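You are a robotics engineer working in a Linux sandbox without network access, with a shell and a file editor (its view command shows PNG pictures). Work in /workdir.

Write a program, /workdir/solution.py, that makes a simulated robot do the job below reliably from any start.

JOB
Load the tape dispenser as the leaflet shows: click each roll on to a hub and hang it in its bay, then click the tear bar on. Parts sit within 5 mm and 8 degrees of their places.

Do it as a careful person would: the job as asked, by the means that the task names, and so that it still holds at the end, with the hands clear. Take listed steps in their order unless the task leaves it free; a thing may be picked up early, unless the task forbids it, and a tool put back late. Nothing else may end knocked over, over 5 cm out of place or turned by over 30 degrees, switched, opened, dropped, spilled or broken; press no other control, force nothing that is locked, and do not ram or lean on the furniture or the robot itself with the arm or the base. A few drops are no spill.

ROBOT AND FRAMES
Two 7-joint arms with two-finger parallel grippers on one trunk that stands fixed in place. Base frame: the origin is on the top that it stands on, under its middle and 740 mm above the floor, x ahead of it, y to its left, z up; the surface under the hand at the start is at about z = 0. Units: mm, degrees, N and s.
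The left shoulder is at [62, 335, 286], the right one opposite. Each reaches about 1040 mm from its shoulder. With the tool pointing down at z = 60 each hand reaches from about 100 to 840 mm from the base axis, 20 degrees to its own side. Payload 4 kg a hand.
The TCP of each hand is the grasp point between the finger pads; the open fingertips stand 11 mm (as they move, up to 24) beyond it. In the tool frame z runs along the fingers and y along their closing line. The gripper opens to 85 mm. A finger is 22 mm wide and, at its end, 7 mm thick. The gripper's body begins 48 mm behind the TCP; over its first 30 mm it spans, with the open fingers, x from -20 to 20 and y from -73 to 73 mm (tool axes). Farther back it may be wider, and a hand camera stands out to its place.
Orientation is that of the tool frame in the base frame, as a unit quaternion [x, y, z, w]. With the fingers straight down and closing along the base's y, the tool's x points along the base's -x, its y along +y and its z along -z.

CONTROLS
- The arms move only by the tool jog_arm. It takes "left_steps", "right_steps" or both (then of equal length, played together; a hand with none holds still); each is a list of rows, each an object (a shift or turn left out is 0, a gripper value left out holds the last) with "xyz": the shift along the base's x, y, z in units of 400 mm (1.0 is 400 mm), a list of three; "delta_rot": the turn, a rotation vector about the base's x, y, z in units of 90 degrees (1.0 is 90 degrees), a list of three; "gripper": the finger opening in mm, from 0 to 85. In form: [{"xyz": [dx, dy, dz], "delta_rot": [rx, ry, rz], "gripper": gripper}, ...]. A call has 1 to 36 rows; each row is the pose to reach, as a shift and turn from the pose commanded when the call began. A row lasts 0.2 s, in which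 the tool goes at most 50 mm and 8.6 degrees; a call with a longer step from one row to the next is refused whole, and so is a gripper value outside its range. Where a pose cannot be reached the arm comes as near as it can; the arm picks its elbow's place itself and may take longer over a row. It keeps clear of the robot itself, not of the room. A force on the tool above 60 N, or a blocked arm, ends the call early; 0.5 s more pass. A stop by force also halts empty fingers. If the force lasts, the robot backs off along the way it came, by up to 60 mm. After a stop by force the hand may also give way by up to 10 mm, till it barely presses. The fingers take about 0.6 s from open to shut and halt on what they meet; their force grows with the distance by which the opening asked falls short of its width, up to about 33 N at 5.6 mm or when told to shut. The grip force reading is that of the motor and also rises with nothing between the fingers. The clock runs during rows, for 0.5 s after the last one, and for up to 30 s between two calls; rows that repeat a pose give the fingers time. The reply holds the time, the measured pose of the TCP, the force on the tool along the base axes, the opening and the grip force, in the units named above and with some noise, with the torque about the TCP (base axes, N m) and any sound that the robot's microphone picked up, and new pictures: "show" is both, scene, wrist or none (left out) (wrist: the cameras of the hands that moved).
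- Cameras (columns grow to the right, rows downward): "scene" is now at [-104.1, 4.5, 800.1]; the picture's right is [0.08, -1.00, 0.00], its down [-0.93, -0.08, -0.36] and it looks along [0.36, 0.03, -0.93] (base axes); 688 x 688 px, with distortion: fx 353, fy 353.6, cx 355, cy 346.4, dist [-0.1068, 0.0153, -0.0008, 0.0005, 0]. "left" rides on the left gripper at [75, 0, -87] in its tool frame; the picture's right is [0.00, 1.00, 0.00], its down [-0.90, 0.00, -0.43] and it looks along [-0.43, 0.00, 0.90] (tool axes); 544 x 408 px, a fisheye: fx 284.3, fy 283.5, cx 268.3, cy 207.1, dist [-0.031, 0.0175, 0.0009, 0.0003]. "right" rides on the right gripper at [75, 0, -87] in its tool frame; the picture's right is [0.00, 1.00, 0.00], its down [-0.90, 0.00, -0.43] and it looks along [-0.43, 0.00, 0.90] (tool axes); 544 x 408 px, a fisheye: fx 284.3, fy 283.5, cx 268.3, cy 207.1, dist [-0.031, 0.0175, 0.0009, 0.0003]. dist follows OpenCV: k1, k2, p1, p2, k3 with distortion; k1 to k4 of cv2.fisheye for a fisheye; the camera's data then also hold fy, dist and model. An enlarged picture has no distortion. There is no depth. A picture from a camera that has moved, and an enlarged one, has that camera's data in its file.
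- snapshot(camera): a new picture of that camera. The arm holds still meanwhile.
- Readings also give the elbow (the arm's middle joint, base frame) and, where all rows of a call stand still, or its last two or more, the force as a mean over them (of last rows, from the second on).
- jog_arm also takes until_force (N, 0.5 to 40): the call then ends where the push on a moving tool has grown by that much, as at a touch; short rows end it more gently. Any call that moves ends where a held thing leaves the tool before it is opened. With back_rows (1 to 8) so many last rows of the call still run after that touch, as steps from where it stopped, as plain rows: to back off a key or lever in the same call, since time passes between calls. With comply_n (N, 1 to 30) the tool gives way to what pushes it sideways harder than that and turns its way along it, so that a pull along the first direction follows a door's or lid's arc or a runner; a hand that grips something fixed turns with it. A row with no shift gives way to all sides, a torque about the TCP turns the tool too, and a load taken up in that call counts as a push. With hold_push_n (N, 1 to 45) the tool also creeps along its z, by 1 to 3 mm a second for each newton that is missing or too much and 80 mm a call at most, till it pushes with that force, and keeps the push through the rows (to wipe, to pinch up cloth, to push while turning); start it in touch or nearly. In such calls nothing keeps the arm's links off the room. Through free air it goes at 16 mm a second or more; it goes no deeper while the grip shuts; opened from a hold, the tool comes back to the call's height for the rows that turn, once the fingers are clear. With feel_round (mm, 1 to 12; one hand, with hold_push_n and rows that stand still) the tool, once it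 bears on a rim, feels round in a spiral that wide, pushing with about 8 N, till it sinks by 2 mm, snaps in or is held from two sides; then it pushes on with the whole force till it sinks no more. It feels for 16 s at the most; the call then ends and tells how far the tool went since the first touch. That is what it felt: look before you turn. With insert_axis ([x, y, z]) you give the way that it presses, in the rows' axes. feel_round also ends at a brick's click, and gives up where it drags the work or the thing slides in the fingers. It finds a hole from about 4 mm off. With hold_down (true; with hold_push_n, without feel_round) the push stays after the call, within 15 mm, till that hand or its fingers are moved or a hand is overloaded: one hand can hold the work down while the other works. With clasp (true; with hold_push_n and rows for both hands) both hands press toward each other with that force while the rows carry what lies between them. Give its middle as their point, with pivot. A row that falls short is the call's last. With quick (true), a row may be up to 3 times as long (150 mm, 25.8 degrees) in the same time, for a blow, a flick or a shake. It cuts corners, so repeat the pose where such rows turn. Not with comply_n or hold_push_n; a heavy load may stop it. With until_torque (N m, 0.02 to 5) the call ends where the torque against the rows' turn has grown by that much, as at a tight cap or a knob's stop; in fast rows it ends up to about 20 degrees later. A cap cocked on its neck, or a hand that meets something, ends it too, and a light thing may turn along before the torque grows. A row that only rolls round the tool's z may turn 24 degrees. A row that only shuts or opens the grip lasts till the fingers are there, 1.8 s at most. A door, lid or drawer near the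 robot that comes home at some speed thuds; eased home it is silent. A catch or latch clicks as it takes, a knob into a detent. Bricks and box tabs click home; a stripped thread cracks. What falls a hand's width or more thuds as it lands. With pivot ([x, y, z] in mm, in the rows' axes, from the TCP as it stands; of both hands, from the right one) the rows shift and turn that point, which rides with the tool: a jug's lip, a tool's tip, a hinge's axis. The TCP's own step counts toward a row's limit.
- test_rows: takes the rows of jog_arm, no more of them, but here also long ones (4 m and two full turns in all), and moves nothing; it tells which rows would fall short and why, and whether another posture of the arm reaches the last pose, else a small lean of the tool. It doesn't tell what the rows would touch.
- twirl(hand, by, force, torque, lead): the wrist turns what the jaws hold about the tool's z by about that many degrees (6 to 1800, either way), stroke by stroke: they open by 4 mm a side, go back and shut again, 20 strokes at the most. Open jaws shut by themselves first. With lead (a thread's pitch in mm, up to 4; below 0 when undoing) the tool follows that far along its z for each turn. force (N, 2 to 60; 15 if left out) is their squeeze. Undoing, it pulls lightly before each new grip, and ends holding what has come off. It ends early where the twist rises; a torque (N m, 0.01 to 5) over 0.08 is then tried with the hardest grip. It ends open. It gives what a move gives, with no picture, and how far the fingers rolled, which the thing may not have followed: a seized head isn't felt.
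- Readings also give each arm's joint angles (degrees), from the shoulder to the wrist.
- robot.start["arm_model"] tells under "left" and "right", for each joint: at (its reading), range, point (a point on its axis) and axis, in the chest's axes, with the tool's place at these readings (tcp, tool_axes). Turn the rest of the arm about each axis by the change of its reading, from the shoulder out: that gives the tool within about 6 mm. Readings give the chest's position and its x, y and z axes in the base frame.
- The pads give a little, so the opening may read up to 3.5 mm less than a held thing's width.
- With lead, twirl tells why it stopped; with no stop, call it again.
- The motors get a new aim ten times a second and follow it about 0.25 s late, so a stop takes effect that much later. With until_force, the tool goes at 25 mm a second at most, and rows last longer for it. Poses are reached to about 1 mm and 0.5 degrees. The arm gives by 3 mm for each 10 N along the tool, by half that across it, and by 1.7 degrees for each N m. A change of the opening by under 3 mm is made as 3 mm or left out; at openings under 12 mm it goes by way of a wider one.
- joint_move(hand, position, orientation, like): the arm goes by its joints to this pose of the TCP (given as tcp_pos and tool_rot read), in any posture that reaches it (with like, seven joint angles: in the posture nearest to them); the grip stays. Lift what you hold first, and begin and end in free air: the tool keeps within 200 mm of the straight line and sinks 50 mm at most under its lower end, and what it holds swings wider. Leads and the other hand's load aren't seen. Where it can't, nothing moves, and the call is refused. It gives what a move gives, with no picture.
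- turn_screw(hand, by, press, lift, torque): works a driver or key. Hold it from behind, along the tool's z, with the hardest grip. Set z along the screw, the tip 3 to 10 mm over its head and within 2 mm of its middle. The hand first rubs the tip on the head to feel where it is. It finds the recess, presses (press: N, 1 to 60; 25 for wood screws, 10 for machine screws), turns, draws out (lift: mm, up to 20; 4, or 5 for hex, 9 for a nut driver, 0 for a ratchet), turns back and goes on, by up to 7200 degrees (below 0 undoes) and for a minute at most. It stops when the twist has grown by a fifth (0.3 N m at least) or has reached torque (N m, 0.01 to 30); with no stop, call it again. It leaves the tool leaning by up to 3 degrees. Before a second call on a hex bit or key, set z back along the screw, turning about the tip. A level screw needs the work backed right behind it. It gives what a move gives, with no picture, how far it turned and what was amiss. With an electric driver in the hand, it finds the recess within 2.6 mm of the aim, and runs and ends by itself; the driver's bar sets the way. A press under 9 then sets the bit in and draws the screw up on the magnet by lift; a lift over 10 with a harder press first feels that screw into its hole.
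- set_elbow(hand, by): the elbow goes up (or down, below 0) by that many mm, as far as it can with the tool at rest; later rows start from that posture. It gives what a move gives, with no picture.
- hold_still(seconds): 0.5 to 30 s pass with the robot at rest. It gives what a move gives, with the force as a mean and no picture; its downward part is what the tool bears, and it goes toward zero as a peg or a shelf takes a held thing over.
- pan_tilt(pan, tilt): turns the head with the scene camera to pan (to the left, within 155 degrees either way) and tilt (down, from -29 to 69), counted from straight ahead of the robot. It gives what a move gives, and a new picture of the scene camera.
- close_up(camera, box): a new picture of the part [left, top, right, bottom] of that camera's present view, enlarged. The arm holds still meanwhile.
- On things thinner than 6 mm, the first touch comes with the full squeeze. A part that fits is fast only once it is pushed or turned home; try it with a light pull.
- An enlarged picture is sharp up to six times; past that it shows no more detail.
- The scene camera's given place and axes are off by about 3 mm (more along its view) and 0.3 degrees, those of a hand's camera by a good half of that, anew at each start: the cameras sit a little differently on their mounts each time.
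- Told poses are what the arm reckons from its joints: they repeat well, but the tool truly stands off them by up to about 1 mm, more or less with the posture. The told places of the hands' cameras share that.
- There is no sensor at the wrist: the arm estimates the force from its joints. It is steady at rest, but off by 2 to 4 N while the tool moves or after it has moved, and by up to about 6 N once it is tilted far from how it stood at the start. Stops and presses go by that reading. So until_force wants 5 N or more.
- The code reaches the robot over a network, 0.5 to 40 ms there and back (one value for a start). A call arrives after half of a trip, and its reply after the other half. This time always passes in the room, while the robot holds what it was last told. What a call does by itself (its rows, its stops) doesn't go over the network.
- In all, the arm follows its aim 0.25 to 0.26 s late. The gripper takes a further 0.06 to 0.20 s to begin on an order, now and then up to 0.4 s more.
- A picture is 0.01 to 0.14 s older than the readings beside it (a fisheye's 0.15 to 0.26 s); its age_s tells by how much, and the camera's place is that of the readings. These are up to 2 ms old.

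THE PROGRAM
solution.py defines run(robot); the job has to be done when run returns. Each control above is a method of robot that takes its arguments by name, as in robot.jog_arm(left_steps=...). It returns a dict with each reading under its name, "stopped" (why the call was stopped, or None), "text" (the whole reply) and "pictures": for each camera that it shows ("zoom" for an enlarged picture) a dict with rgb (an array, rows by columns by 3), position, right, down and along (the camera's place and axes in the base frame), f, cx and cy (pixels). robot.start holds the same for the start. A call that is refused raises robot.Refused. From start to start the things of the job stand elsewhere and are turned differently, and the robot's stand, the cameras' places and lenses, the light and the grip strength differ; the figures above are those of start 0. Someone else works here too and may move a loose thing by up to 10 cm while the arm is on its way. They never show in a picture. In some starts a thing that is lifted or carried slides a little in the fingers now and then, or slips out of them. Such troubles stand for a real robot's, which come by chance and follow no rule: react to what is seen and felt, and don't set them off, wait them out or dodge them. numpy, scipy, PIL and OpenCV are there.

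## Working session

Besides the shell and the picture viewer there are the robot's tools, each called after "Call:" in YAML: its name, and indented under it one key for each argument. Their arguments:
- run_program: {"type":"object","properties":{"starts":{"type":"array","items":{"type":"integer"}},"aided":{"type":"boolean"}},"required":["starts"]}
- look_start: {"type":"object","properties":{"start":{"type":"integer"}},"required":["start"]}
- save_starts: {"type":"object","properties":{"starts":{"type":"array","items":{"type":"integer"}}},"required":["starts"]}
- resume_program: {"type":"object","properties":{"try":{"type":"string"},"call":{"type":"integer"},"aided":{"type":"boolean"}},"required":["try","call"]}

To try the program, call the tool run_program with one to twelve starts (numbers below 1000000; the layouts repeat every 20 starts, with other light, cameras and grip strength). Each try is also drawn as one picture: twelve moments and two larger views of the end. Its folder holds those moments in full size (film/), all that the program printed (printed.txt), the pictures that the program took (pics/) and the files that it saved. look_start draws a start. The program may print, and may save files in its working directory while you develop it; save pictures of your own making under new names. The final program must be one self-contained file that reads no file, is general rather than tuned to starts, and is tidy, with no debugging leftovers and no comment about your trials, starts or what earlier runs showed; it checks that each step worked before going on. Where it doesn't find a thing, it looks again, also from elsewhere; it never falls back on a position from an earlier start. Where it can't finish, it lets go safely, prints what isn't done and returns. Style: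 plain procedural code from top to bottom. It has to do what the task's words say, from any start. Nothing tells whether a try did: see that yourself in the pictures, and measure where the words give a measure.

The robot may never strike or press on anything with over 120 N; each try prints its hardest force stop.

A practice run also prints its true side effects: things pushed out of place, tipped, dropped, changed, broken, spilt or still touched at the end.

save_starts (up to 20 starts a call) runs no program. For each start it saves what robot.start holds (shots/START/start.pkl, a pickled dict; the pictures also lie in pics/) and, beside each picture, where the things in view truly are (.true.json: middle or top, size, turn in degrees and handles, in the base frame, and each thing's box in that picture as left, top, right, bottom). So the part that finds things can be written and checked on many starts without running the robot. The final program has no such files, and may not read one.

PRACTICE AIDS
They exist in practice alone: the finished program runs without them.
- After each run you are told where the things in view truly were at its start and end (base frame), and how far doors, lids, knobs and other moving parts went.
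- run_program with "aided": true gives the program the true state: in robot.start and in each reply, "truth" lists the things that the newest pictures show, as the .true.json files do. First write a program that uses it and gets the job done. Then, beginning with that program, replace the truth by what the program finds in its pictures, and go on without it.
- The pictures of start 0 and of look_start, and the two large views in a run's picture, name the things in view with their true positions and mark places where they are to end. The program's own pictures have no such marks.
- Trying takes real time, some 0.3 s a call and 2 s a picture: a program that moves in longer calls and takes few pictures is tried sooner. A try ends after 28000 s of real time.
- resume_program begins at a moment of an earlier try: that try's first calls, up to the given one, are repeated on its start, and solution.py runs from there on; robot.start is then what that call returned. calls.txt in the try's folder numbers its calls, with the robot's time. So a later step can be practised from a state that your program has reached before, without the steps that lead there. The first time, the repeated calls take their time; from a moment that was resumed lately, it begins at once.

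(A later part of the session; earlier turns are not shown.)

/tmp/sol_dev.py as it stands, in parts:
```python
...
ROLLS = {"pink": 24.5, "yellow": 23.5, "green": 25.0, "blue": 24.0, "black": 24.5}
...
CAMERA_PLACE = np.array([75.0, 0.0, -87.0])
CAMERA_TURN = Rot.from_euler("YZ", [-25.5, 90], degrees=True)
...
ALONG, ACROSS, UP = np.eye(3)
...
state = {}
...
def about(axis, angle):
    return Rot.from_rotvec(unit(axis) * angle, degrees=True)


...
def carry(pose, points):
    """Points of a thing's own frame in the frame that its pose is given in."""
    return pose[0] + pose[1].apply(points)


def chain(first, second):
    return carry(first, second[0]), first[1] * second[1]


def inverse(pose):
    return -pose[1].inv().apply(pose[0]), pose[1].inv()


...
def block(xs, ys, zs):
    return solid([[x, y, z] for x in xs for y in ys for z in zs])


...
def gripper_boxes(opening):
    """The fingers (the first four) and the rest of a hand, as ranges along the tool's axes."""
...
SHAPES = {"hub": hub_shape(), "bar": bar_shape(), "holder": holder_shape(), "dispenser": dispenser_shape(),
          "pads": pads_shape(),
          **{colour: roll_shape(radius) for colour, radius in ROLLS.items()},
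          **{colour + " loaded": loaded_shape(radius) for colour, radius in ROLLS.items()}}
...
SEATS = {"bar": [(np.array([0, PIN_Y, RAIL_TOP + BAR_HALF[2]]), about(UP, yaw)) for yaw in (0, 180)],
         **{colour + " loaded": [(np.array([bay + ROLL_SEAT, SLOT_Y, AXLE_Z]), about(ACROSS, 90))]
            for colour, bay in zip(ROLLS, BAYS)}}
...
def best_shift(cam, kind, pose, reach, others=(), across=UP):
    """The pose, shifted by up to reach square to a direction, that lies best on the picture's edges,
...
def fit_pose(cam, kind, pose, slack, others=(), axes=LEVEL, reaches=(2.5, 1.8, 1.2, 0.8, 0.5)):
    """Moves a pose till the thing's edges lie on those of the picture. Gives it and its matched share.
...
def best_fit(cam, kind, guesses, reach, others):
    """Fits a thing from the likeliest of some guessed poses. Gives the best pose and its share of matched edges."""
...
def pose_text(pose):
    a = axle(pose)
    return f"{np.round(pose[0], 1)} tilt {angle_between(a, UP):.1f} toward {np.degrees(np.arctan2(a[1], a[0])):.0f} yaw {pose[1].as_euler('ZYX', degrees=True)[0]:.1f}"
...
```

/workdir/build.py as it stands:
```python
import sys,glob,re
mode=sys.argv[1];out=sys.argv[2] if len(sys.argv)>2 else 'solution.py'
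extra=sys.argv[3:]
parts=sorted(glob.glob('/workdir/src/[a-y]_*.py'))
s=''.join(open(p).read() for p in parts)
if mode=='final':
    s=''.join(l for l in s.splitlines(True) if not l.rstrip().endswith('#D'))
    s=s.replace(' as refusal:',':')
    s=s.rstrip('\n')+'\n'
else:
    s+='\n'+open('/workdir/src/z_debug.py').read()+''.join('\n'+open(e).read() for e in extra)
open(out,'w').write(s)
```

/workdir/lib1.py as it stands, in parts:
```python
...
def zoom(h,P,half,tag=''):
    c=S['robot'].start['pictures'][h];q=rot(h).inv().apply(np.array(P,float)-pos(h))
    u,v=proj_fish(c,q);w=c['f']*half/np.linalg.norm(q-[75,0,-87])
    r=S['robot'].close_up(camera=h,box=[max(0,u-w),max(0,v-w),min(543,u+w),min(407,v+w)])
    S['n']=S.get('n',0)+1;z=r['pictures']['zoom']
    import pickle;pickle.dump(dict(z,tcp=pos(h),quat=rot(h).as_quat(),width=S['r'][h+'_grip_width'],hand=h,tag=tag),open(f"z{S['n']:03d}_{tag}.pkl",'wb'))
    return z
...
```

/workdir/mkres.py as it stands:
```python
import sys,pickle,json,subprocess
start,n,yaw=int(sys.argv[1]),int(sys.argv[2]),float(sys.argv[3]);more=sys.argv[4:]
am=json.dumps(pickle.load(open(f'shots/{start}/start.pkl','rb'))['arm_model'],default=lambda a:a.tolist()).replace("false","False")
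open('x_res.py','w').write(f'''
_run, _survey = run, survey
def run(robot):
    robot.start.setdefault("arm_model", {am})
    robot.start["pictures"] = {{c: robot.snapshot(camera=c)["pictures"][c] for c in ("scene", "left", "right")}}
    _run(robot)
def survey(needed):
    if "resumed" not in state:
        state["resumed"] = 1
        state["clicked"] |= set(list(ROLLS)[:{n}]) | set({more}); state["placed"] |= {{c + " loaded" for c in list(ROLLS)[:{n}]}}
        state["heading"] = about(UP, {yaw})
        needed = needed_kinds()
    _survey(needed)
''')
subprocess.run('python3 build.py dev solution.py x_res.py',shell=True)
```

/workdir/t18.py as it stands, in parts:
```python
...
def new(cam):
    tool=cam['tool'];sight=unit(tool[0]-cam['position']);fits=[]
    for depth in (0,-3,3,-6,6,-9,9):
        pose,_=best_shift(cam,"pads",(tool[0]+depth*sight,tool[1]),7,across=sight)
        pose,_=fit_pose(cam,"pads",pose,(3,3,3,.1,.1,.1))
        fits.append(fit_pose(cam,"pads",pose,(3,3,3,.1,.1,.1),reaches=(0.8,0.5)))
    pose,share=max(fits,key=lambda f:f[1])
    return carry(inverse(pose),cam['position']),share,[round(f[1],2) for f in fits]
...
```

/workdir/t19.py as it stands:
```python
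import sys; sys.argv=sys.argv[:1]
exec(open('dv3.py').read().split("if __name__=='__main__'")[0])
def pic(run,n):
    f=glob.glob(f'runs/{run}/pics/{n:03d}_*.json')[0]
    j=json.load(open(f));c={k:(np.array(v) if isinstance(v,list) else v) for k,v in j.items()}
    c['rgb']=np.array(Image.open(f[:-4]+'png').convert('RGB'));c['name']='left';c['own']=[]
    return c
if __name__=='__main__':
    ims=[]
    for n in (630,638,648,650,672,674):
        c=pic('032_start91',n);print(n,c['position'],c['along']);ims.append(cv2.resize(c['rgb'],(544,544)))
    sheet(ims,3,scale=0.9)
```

View /workdir/v/m.png

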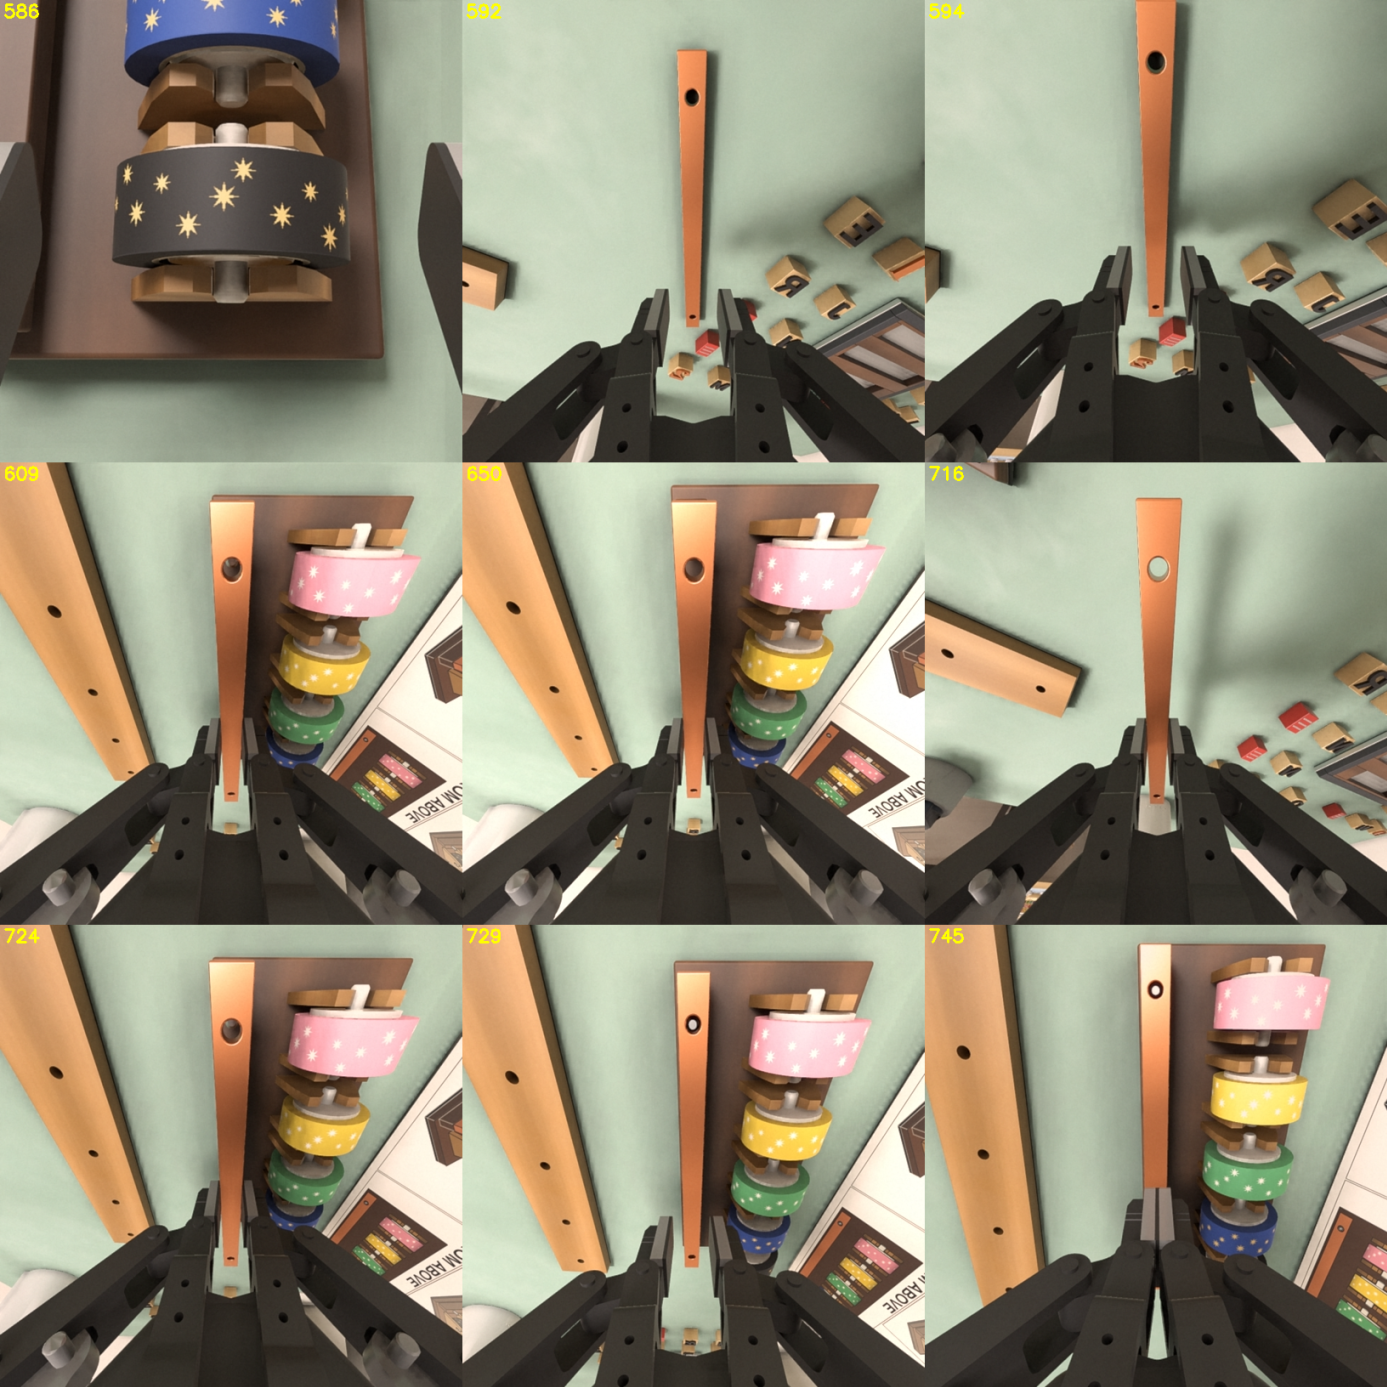

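```bash
cd /workdir; sed -n '528,583p' runs/036_start85/calls.txt | tr '\n' ';' | sed 's/ s / /g'; echo; cat > t24.py <<'EOF'
exec(open('t19.py').read().split("if __name__=='__main__':\n    ims")[0])
exec(open('t18.py').read().split("def old")[1].join(["def old",""]).split("if __name__")[0])
R='036_start85'
state.update(things=[],held=None,placed={c+' loaded' for c in ROLLS})
def prep(n,place=None,op=14):
    c=pic(R,n);axes=Rot.from_matrix(np.array([c['right'],c['down'],c['along']]).T)*CAMERA_TURN.inv()
    c['tool']=(c['position']-axes.apply(CAMERA_PLACE),axes)
    if place is not None:
        c['position']=carry(c['tool'],place);c['own']=[([block(*r) for r in gripper_boxes(op)[:13]],c['tool'])]
    return c
ns=[int(f.split('/')[-1][:3]) for f in sorted(glob.glob(f'runs/{R}/pics/*zoom.json'))[:2]]
cal=[new(prep(n)) for n in ns];print(cal)
P=cal[1][0]
D=(np.array([426,41,0.]),about(UP,-85.3))
for nd,nb in ((607,609),(617,619),(625,627),(648,650),(656,658),(666,668),(722,724)):
    c=prep(nb,P);t=c['tool']
    g=chain(D,SEATS['bar'][0]);g=(np.r_[g[0][:2],65.],g[1])
    p,_=best_shift(c,'bar',g,6)
    for _ in range(3):p,s=fit_pose(c,'bar',p,(2,1,2,1.5,5,1.5),axes=t[1])
    ih=chain(inverse(t),p)
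    d=prep(nd,P);q,s2=best_fit(d,'dispenser',[D],14,[(SHAPES['bar']['solids'],chain(d['tool'],ih))])
    rel=chain(inverse(q),p)
    print(nd,nb,'disp',pose_text(q),round(s2,2),'| in hand',ih[0],round(s,2),'| holes in disp',carry(rel,[[-90,0,0],[90,0,0]]).round(1).tolist())
EOF
python3 t24.py
```

```text
528 676.8 jog_arm;529 676.8 close_up;530 678.7 jog_arm;531 678.7 close_up;532 680.0 jog_arm;533 687.4 jog_arm;534 688.3 jog_arm;535 690.4 jog_arm;536 690.4 close_up;537 695.2 joint_move;538 697.2 joint_move;539 699.9 joint_move;540 699.9 test_rows;541 701.0 jog_arm;542 701.0 close_up;543 702.4 jog_arm;544 702.4 close_up;545 704.4 jog_arm;546 705.5 jog_arm;547 706.7 jog_arm;548 708.0 jog_arm;549 709.3 jog_arm;550 709.3 close_up;551 711.2 joint_move;552 712.4 joint_move;553 713.6 joint_move;554 713.6 test_rows;555 714.9 jog_arm;556 715.0 close_up;557 716.6 jog_arm;558 716.6 close_up;559 717.8 jog_arm;560 718.9 jog_arm;561 720.0 jog_arm;562 722.9 jog_arm;563 724.2 jog_arm;564 725.8 jog_arm;565 727.3 jog_arm;566 727.3 close_up;567 728.9 jog_arm;568 728.9 close_up;569 730.1 jog_arm;570 732.1 jog_arm;571 733.5 jog_arm;572 734.6 jog_arm;573 736.1 jog_arm;574 736.1 close_up;575 737.7 jog_arm;576 737.7 close_up;577 738.9 jog_arm;578 740.7 jog_arm;579 742.0 jog_arm;580 743.4 jog_arm;581 744.5 jog_arm;582 747.8 joint_move;583 748.8 hold_still;
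[(array([ 73.25,   1.97, -87.64]), 0.9939024390243902, [0.99, 0.99, 0.99, 0.99, 0.65, 0.38, 0.52]), (array([ 75.21,  -0.07, -87.91]), 0.9878048780487805, [0.99, 0.99, 0.99, 0.53, 0.66, 0.38, 0.62])]
607 609 disp [426.2  41.2   0.6] tilt 0.1 toward 176 yaw -85.4 0.86 | in hand [ 2.01 -0.17 22.92] 0.83 | holes in disp [[-90.0, -39.3, 66.7], [90.0, -38.8, 62.8]]
617 619 disp [426.2  40.9   0.5] tilt 0.1 toward 140 yaw -85.4 0.84 | in hand [ 3.7  -0.05 23.84] 0.81 | holes in disp [[-91.1, -39.6, 63.1], [88.9, -38.8, 63.4]]
625 627 disp [426.5  40.9   0.5] tilt 0.1 toward 142 yaw -85.3 0.86 | in hand [ 1.68 -0.08 25.9 ] 0.9 | holes in disp [[-88.5, -39.4, 63.0], [91.5, -39.0, 63.3]]
648 650 disp [426.5  41.    0.4] tilt 0.0 toward 134 yaw -85.3 0.87 | in hand [ 2.05 -0.05 27.34] 0.91 | holes in disp [[-87.1, -38.6, 62.3], [92.9, -39.6, 61.8]]
656 658 disp [426.3  40.9   0.3] tilt 0.1 toward 150 yaw -85.4 0.85 | in hand [ 5.2  -0.04 25.03] 0.78 | holes in disp [[-89.8, -38.5, 64.1], [90.2, -39.1, 64.3]]
666 668 disp [426.5  41.2   0.3] tilt 0.0 toward 166 yaw -85.4 0.86 | in hand [ 6.16 -0.   24.65] 0.78 | holes in disp [[-90.8, -40.3, 63.2], [89.1, -39.0, 64.2]]
722 724 disp [426.3  40.8   0.9] tilt 0.1 toward 147 yaw -85.4 0.85 | in hand [ 1.43  0.02 23.95] 0.91 | holes in disp [[-89.3, -39.1, 64.5], [90.7, -38.7, 64.2]]
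```

```bash
cd /workdir; python3 mkres.py 5 5 -85; tail -5 solution.py
```

```text
        state["resumed"] = 1
        state["clicked"] |= set(list(ROLLS)[:5]) | set([]); state["placed"] |= {c + " loaded" for c in list(ROLLS)[:5]}
        state["heading"] = about(UP, -85.0)
        needed = needed_kinds()
    _survey(needed)
```

Call:
resume_program:
  try: "036_start85"
  call: 536

```text
start 85: the program ran to its end; ended at 795 s after 79 calls; force stops 0; side effects: none; picture: runs/037_start85/film.png
truly, at the start (base frame, mm): tape dispenser middle [426.0, 41.0, 27.0], turned -85.0 degrees; tape hub middle [258.0, 237.0, 19.0], turned -11.0 degrees; tape hub middle [179.0, 179.0, 19.0], turned -33.0 degrees; tape hub middle [262.0, 296.0, 19.0], turned -91.0 degrees; tape hub middle [414.0, -124.0, 19.0], turned -66.0 degrees; tape hub middle [344.0, -162.0, 19.0], turned -113.0 degrees; pink starry tape roll middle [114.0, 1.0, 10.0], turned 18.0 degrees; yellow starry tape roll middle [151.0, 104.0, 10.0], turned 159.0 degrees; green starry tape roll middle [473.0, 235.0, 10.0], turned 163.0 degrees; blue starry tape roll middle [479.0, -159.0, 10.0], turned 87.0 degrees; black starry tape roll middle [329.0, 230.0, 10.0], turned -60.0 degrees; copper tear bar middle [403.0, -264.0, 6.0], turned 32.0 degrees; tape leaflet middle [624.0, 20.0, 133.0], turned -90.0 degrees; letter r block middle [417.0, -352.0, 12.0], turned -90.0 degrees; letter e block middle [479.0, -352.0, 12.0], turned -92.0 degrees; red line lock middle [355.0, -352.0, 10.0], turned -90.0 degrees
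truly, at the end (base frame, mm): tape dispenser middle [426.0, 41.0, 27.0], turned -85.0 degrees; tape hub middle [441.0, 42.0, 45.0], turned -175.0 degrees; tape hub middle [438.0, 84.0, 45.0], turned 5.0 degrees; tape hub middle [444.0, 1.0, 45.0], turned 4.0 degrees; tape hub middle [447.0, -41.0, 45.0], turned -176.0 degrees; tape hub middle [433.0, 126.0, 45.0], turned -175.0 degrees; pink starry tape roll middle [433.0, 125.0, 45.0], turned 5.0 degrees; yellow starry tape roll middle [438.0, 83.0, 45.0], turned -175.0 degrees; green starry tape roll middle [441.0, 41.0, 45.0], turned -176.0 degrees; blue starry tape roll middle [444.0, -1.0, 45.0], turned -176.0 degrees; black starry tape roll middle [447.0, -42.0, 45.0], turned -176.0 degrees; copper tear bar middle [387.0, 38.0, 40.0], turned 95.0 degrees; red tape gun middle [309.0, 551.0, 29.0], turned 10.0 degrees; letter j block middle [417.0, -415.0, 12.0], turned -90.0 degrees; letter r block middle [417.0, -352.0, 12.0], turned -90.0 degrees; letter n block middle [355.0, -415.0, 12.0], turned -88.0 degrees
truly, parts that move: brown carton right wall turns from 90 (shut) to 0 (open) degrees: 2 at the start, 2 to 2 on the way, 2 at the end; brown carton right bottom flap turns from 90 (shut) to 0 (open) degrees: -0 at the start, -0 to -0 on the way, -0 at the end; brown carton back wall turns from 90 (shut) to 0 (open) degrees: 178 at the start, 178 to 178 on the way, 178 at the end
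The dispenser is loaded.
```

```bash
cd /workdir; cp final_v4.py solution.py; d=$(ls -d runs/037*); sed -n '/STEP bar/,$p' $d/log.txt | grep -vE "joint|hold_" | cut -c1-190 | head -90
```

```text
STEP bar held None
onward {'left': [4.4, 5.8, 5.4, 7.5, 7.3, 10.9, 10.2, 4.4, 5.9, 5.5, 7.5, 7.0, 14.4, 9.6, 4.8, 6.0, 5.7, 7.4, 7.8, 10.2, 12.9, 4.5, 5.9, 5.6, 9.4, 7.0, 11.8, 9.1, 4.7, 6.2, 5.8, 7.6, 8.3, 9.
ranked 200 [(16.5, 'right', 3), (16.9, 'right', 3), (17.0, 'right', 1)] [ 27.  34.  18. 110.  -6.  52.  26.]
    726.1 jog_a r [404.9, -264.2, 90.4] [-148.1, -14.4, 0.1] F [-0.2, 1.1, 0.3] g 27.6   
SEE 13 locate bar [ 402.9 -264.1    5.7] tilt 0.2 toward -159 yaw 32.0 share 0.97
    727.6 jog_a r [406.6, -262.0, 54.4] [-148.0, -14.6, 0.1] F [-2.2, 1.1, 0.1] g 27.6   
SEE 14 locate bar [ 402.8 -264.2    5.4] tilt 0.0 toward 128 yaw 32.0 share 0.99
    729.6 jog_a r [406.9, -261.2, 28.3] [-147.9, -15.0, -0.4] F [-0.2, 0.0, 1.5] g 27.6 {'until_force': 8}  
    730.8 jog_a r [406.5, -262.2, 29.0] [-148.1, -15.3, 0.2] F [-0.8, 0.7, 0.3] g 27.6   
    731.9 jog_a r [406.4, -262.2, 29.0] [-148.0, -15.5, 0.1] F [-0.6, 1.1, -0.1] g 14.0   
    733.2 jog_a r [406.5, -262.2, 40.9] [-148.1, -15.2, 0.2] F [0.5, 0.4, 0.3] g 14.0   
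    734.5 jog_a r [406.4, -262.3, 88.9] [-148.1, -15.2, 0.2] F [-2.2, 0.7, -0.5] g 14.0   
SEE 15 held bar [ 403.2 -264.3   65.5] tilt 0.2 toward -83 yaw 31.9 share 0.83
   in hand [ 2.09 -0.27 24.32] -> [ 2.52 -0.05 23.59] [0.28 0.03 0.02]
STEP bar held bar
ranked 6 [(5.3, 'right', 1), (5.4, 'right', 1), (5.7, 'right', 1)] [ 45.  45. -18.  78.  23.  72.  25.]
    740.6 jog_a r [388.0, 42.6, 123.4] [-85.7, -15.5, 0.6] F [-1.0, 0.6, -0.1] g 14.0   
SEE 16 locate dispenser [426.1  40.8   0.1] tilt 0.1 toward 157 yaw -85.4 share 0.9
    742.3 jog_a r [386.9, 41.6, 87.7] [-85.6, -15.5, 0.5] F [-1.4, 0.0, -0.1] g 14.0   
SEE 17 held bar [387.2  38.4  63. ] tilt 0.4 toward -94 yaw 94.5 share 0.88
   in hand [ 2.52 -0.05 23.59] -> [ 3.52 -0.09 24.63] [-0.04  0.42 -0.07]
    743.5 jog_a r [385.9, 40.8, 76.7] [-85.1, -15.9, 0.4] F [-1.5, -0.1, 1.0] g 14.0   
    744.7 jog_a r [386.8, 41.7, 77.5] [-85.6, -15.9, 0.5] F [-0.9, 0.0, 0.5] g 14.0   
    745.8 jog_a r [386.6, 41.3, 77.1] [-85.6, -15.9, 0.5] F [-1.2, -0.3, 1.2] g 14.0   
    748.7 jog_a r [386.7, 41.7, 66.5] [-85.6, -16.0, 0.3] F [-1.1, 1.0, 4.0] g 14.0 {'until_force': 6} stopped in row 12 (right hand): the force on the tool changed by as much as was asked; 
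    750.1 jog_a r [386.6, 41.7, 66.5] [-85.6, -16.0, 0.3] F [-0.9, 0.9, 3.9] g 14.0 {'until_force': 6} stopped in row 4 (right hand): the force on the tool changed by as much as was asked; t
   bears at [0.08 0.64 2.4 ]
    751.5 jog_a r [386.7, 41.7, 66.4] [-85.6, -16.0, 0.3] F [-0.6, 1.0, 3.3] g 20.0   
    753.6 jog_a r [386.3, 41.7, 116.8] [-85.6, -16.0, 0.3] F [-0.1, 0.2, 1.8] g 20.0   
SEE 18 locate bar [386.9  37.4  40. ] tilt 0.2 toward 78 yaw 94.6 share 0.94
   off seat [ 0.06 -0.3   0.56] 0.19
STEP bar held None
ranked 11 [(3.2, 'right', 1), (3.4, 'right', 1), (3.4, 'right', 1)] [ 34.  39. -23.  93.  18.  52.  31.]
    758.3 jog_a r [386.6, 37.2, 114.7] [-85.4, 0.1, 0.2] F [0.8, 0.1, 1.8] g 0.0   
SEE 19 locate bar [387.2  37.5  39. ] tilt 0.1 toward -56 yaw 94.6 share 0.88
    759.7 jog_a r [387.3, 38.1, 74.3] [-85.2, -0.1, -0.3] F [-0.7, 1.0, 1.1] g 0.0   
    760.8 jog_a r [387.2, 37.0, 74.5] [-85.4, 0.2, 0.3] F [-0.3, 1.5, 0.4] g 0.0   
    762.0 jog_a r [387.2, 37.1, 74.4] [-85.3, -0.2, -0.3] F [-1.1, 0.8, 0.0] g 0.0   
    763.9 jog_a r [387.7, 38.1, 70.6] [-85.3, -0.2, -0.3] F [-2.0, 1.4, 1.0] g 0.0 {'until_force': 6} stopped in row 7 (right hand): the force on the tool changed by as much as was asked; th
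    765.3 jog_a r [387.6, 37.9, 70.5] [-85.5, 0.0, 0.0] F [-2.3, 1.2, 1.4] g 0.0 {'until_force': 6} stopped in row 5 (right hand): the force on the tool changed by as much as was asked; the 
   bears at [0.43 0.37 1.88]
    771.8 jog_a r [388.0, 37.4, 76.4] [-85.5, 0.2, 0.1] F [-1.9, 1.8, 0.6] g 0.0   
    773.1 jog_a r [387.1, 37.5, 114.4] [-85.5, -0.2, 0.1] F [-0.3, 1.2, 1.3] g 0.0   
SEE 20 locate bar [387.   37.6  38.6] tilt 0.3 toward 86 yaw 94.7 share 0.88
SEE 22 confirm dispenser [424.5  41.3   4. ] tilt 0.2 toward -158 yaw -85.6 share 0.74
SEE 23 confirm holder [263.6  21.    4.5] tilt 0.1 toward -143 yaw 89.8 share 1.0
SEE 24 confirm bar [384.5  38.1  44.1] tilt 0.4 toward -111 yaw -85.4 share 1.0
SEE 25 confirm pink loaded [433.  125.6  47.6] tilt 90.3 toward -85 yaw 60.5 share 0.84
SEE 26 confirm yellow loaded [437.9  83.9  46.7] tilt 90.4 toward -85 yaw 70.3 share 0.82
SEE 27 confirm green loaded [440.8  41.4  46.9] tilt 90.0 toward -86 yaw 9.0 share 0.92
SEE 28 confirm blue loaded [443.7  -0.7  47. ] tilt 89.5 toward -86 yaw -64.9 share 0.69
SEE 29 confirm black loaded [446.9 -42.7  46.8] tilt 89.7 toward -86 yaw -50.0 share 0.64
SURVEY [0.24 1.73 0.  ] 
   dispenser [426.9  41.5   0.3] tilt 0.2 toward -158 yaw -85.6 
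   holder [265.6  21.2   0.1] tilt 0.1 toward -143 yaw 89.8 
   bar [387.6  38.4  39.6] tilt 0.2 toward -158 yaw -85.6 
   pink loaded [434.9 125.3  45.2] tilt 90.1 toward -86 yaw 22.1 
   yellow loaded [438.2  83.4  45.2] tilt 90.1 toward -86 yaw 22.1 
   green loaded [441.4  41.6  45.1] tilt 90.1 toward -86 yaw 22.1 
   blue loaded [444.6  -0.3  45.1] tilt 90.1 toward -86 yaw 22.1 
   black loaded [447.8 -42.2  45.1] tilt 90.1 toward -86 yaw 22.1
```

```bash
cd /workdir; python3 - <<'EOF'
import numpy as np
T={80:((420,0,83),[(397,-81,-7),(401,-39,-7),(406,3,173),(412,45,173),(417,86,-7)],(460,-4,83)),
81:((443,139,-90),[(457,222,0),(457,180,-180),(457,138,-180),(457,96,0),(457,53,180)],(403,139,-90)),
82:((429,122,-84),[(433,207,6),(439,165,6),(443,122,6),(448,80,6),(452,39,-174)],(389,118,96)),
83:((419,114,-96),[(442,196,174),(438,154,-6),(433,112,174),(428,70,174),(423,29,-7)],(379,119,84)),
84:((317,12,-95),[(339,93,175),(335,52,-5),(330,9,175),(327,-32,175),(323,-74,175)],(277,16,85)),
85:((426,41,-85),[(433,125,5),(438,83,-175),(441,41,-176),(444,-1,-176),(447,-42,-176)],(387,38,95)),
86:((448,153,-88),[(459,238,-178),(460,195,2),(462,154,-178),(464,111,-178),(465,68,-178)],(408,152,-87)),
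87:((395,48,-86),[(403,133,4),(406,90,4),(409,48,-176),(411,6,-176),(414,-36,4)],(355,46,94)),
111:((385,197,-88),[(396,281,2),(398,239,2),(400,197,-178),(400,153,2),(401,112,2)],(345,196,-88)),
119:((422,-19,-96),[(445,63,174),(440,21,-6),(436,-21,-6),(432,-63,174),(427,-105,-6)],(383,-15,84))}
for s,(d,rolls,bar) in T.items():
    a=np.radians(d[2]);R=np.array([[np.cos(a),np.sin(a)],[-np.sin(a),np.cos(a)]])
    goals=[(b,14.6,90) for b in (-84,-42,0,42,84)]+[(0,-39.3,0)]
    e=[np.linalg.norm(R@(np.array(p[:2])-d[:2])-g[:2]) for p,g in zip(rolls+[bar],goals)]
    t=[abs((p[2]-d[2]-g[2]+90)%180-90) for p,g in zip(rolls+[bar],goals)]
    print(s,'worst mm %.1f'%max(e),'worst deg',max(t))
EOF
md5sum solution.py final_v4.py runs/036_start80/solution.py; grep -nE "note\(|mark\(|keep\(|trace\(|#D|open\(|pickle|truth|resum|sleep" solution.py; awk 'length>120' solution.py; grep -n "^import\|^from\|print(" solution.py; grep -n "#" solution.py | cut -c1-150; python3 -c "import solution; print(callable(solution.run))"
```

```text
80 worst mm 2.1 worst deg 0
81 worst mm 2.1 worst deg 0
82 worst mm 1.8 worst deg 0
83 worst mm 1.7 worst deg 1
84 worst mm 2.3 worst deg 0
85 worst mm 1.6 worst deg 1
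86 worst mm 1.6 worst deg 1
87 worst mm 1.9 worst deg 0
111 worst mm 2.7 worst deg 0
119 worst mm 1.2 worst deg 0
6d493330e801968b95a1169a1c36a301  solution.py
6d493330e801968b95a1169a1c36a301  final_v4.py
6d493330e801968b95a1169a1c36a301  runs/036_start80/solution.py
8:import cv2
9:import numpy as np
10:from scipy.spatial import ConvexHull
11:from scipy.spatial.transform import Rotation as Rot
1494:        print(f"While clearing away: {setback}.")
1505:    print("Not done:", ", ".join(undone()))
1520:                print("The dispenser is loaded.")
1527:            print(f"Looking again, as {setback}.")
13:# The leaflet's order, from left to right as seen from the tear bar's side, and each roll's radius.
16:# Hubs and rolls have their origin in their middle and z along the axle, the flange toward -z.
20:ROLL_SEAT = 1.0  # how far a clicked roll's middle lies along the axle from its hub's
22:# The holder and the dispenser have their origin on the table under their middle and x along them.
23:# The dispenser's x runs from the first bay to the last, and the rail for the bar lies toward -y.
42:# ---------------------------------------------------------------- geometry
139:# ---------------------------------------------------------------- shapes of the things
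140:# A shape has edge points, round walls (radius, bottom, top) whose outline depends on the view, and convex solids.
232:# The poses in the dispenser that the parts are to end in.
244:# ---------------------------------------------------------------- fitting shapes to pictures
306:        # On a face that is seen nearly edge-on, the inner rings and then the far rim run into the near rim.
397:# ---------------------------------------------------------------- the robot's controls
504:# ---------------------------------------------------------------- arm postures and free space
508:MOST_ROLL = 15.0  # how far the line on which the fingers close may be off the level
762:# ---------------------------------------------------------------- finding the things
766:# Redness, blueness and brightness, as logarithms of their ratio to the table's, and how much they vary.
774:# The tilts of the axle at which the round parts can come to rest, the likeliest first.
1067:# ---------------------------------------------------------------- measuring, taking and setting down
1069:HOVER = 60.0  # how far above its place a part is carried
1070:DETOUR = 80.0  # the cost of a grasp in which a part has to be laid down again
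1071:BAR_GRIPS = (0, -30, 30, -60, 60)  # how far from its middle the bar may be gripped where room is short
1101:    if kind == "bar" and height < 13 and abs(length[2]) < 0.035:  # its height is hard to see; it lies on the table
1160:    if kind == "hub" and axle(thing["pose"])[2] < -0.85:  # on its head, it can be had only by its flange
1332:    for aside in (0, 1.2, -1.2):  # a roll that catches on a cheek is tried a little to either side
1423:# ---------------------------------------------------------------- the job
True
```

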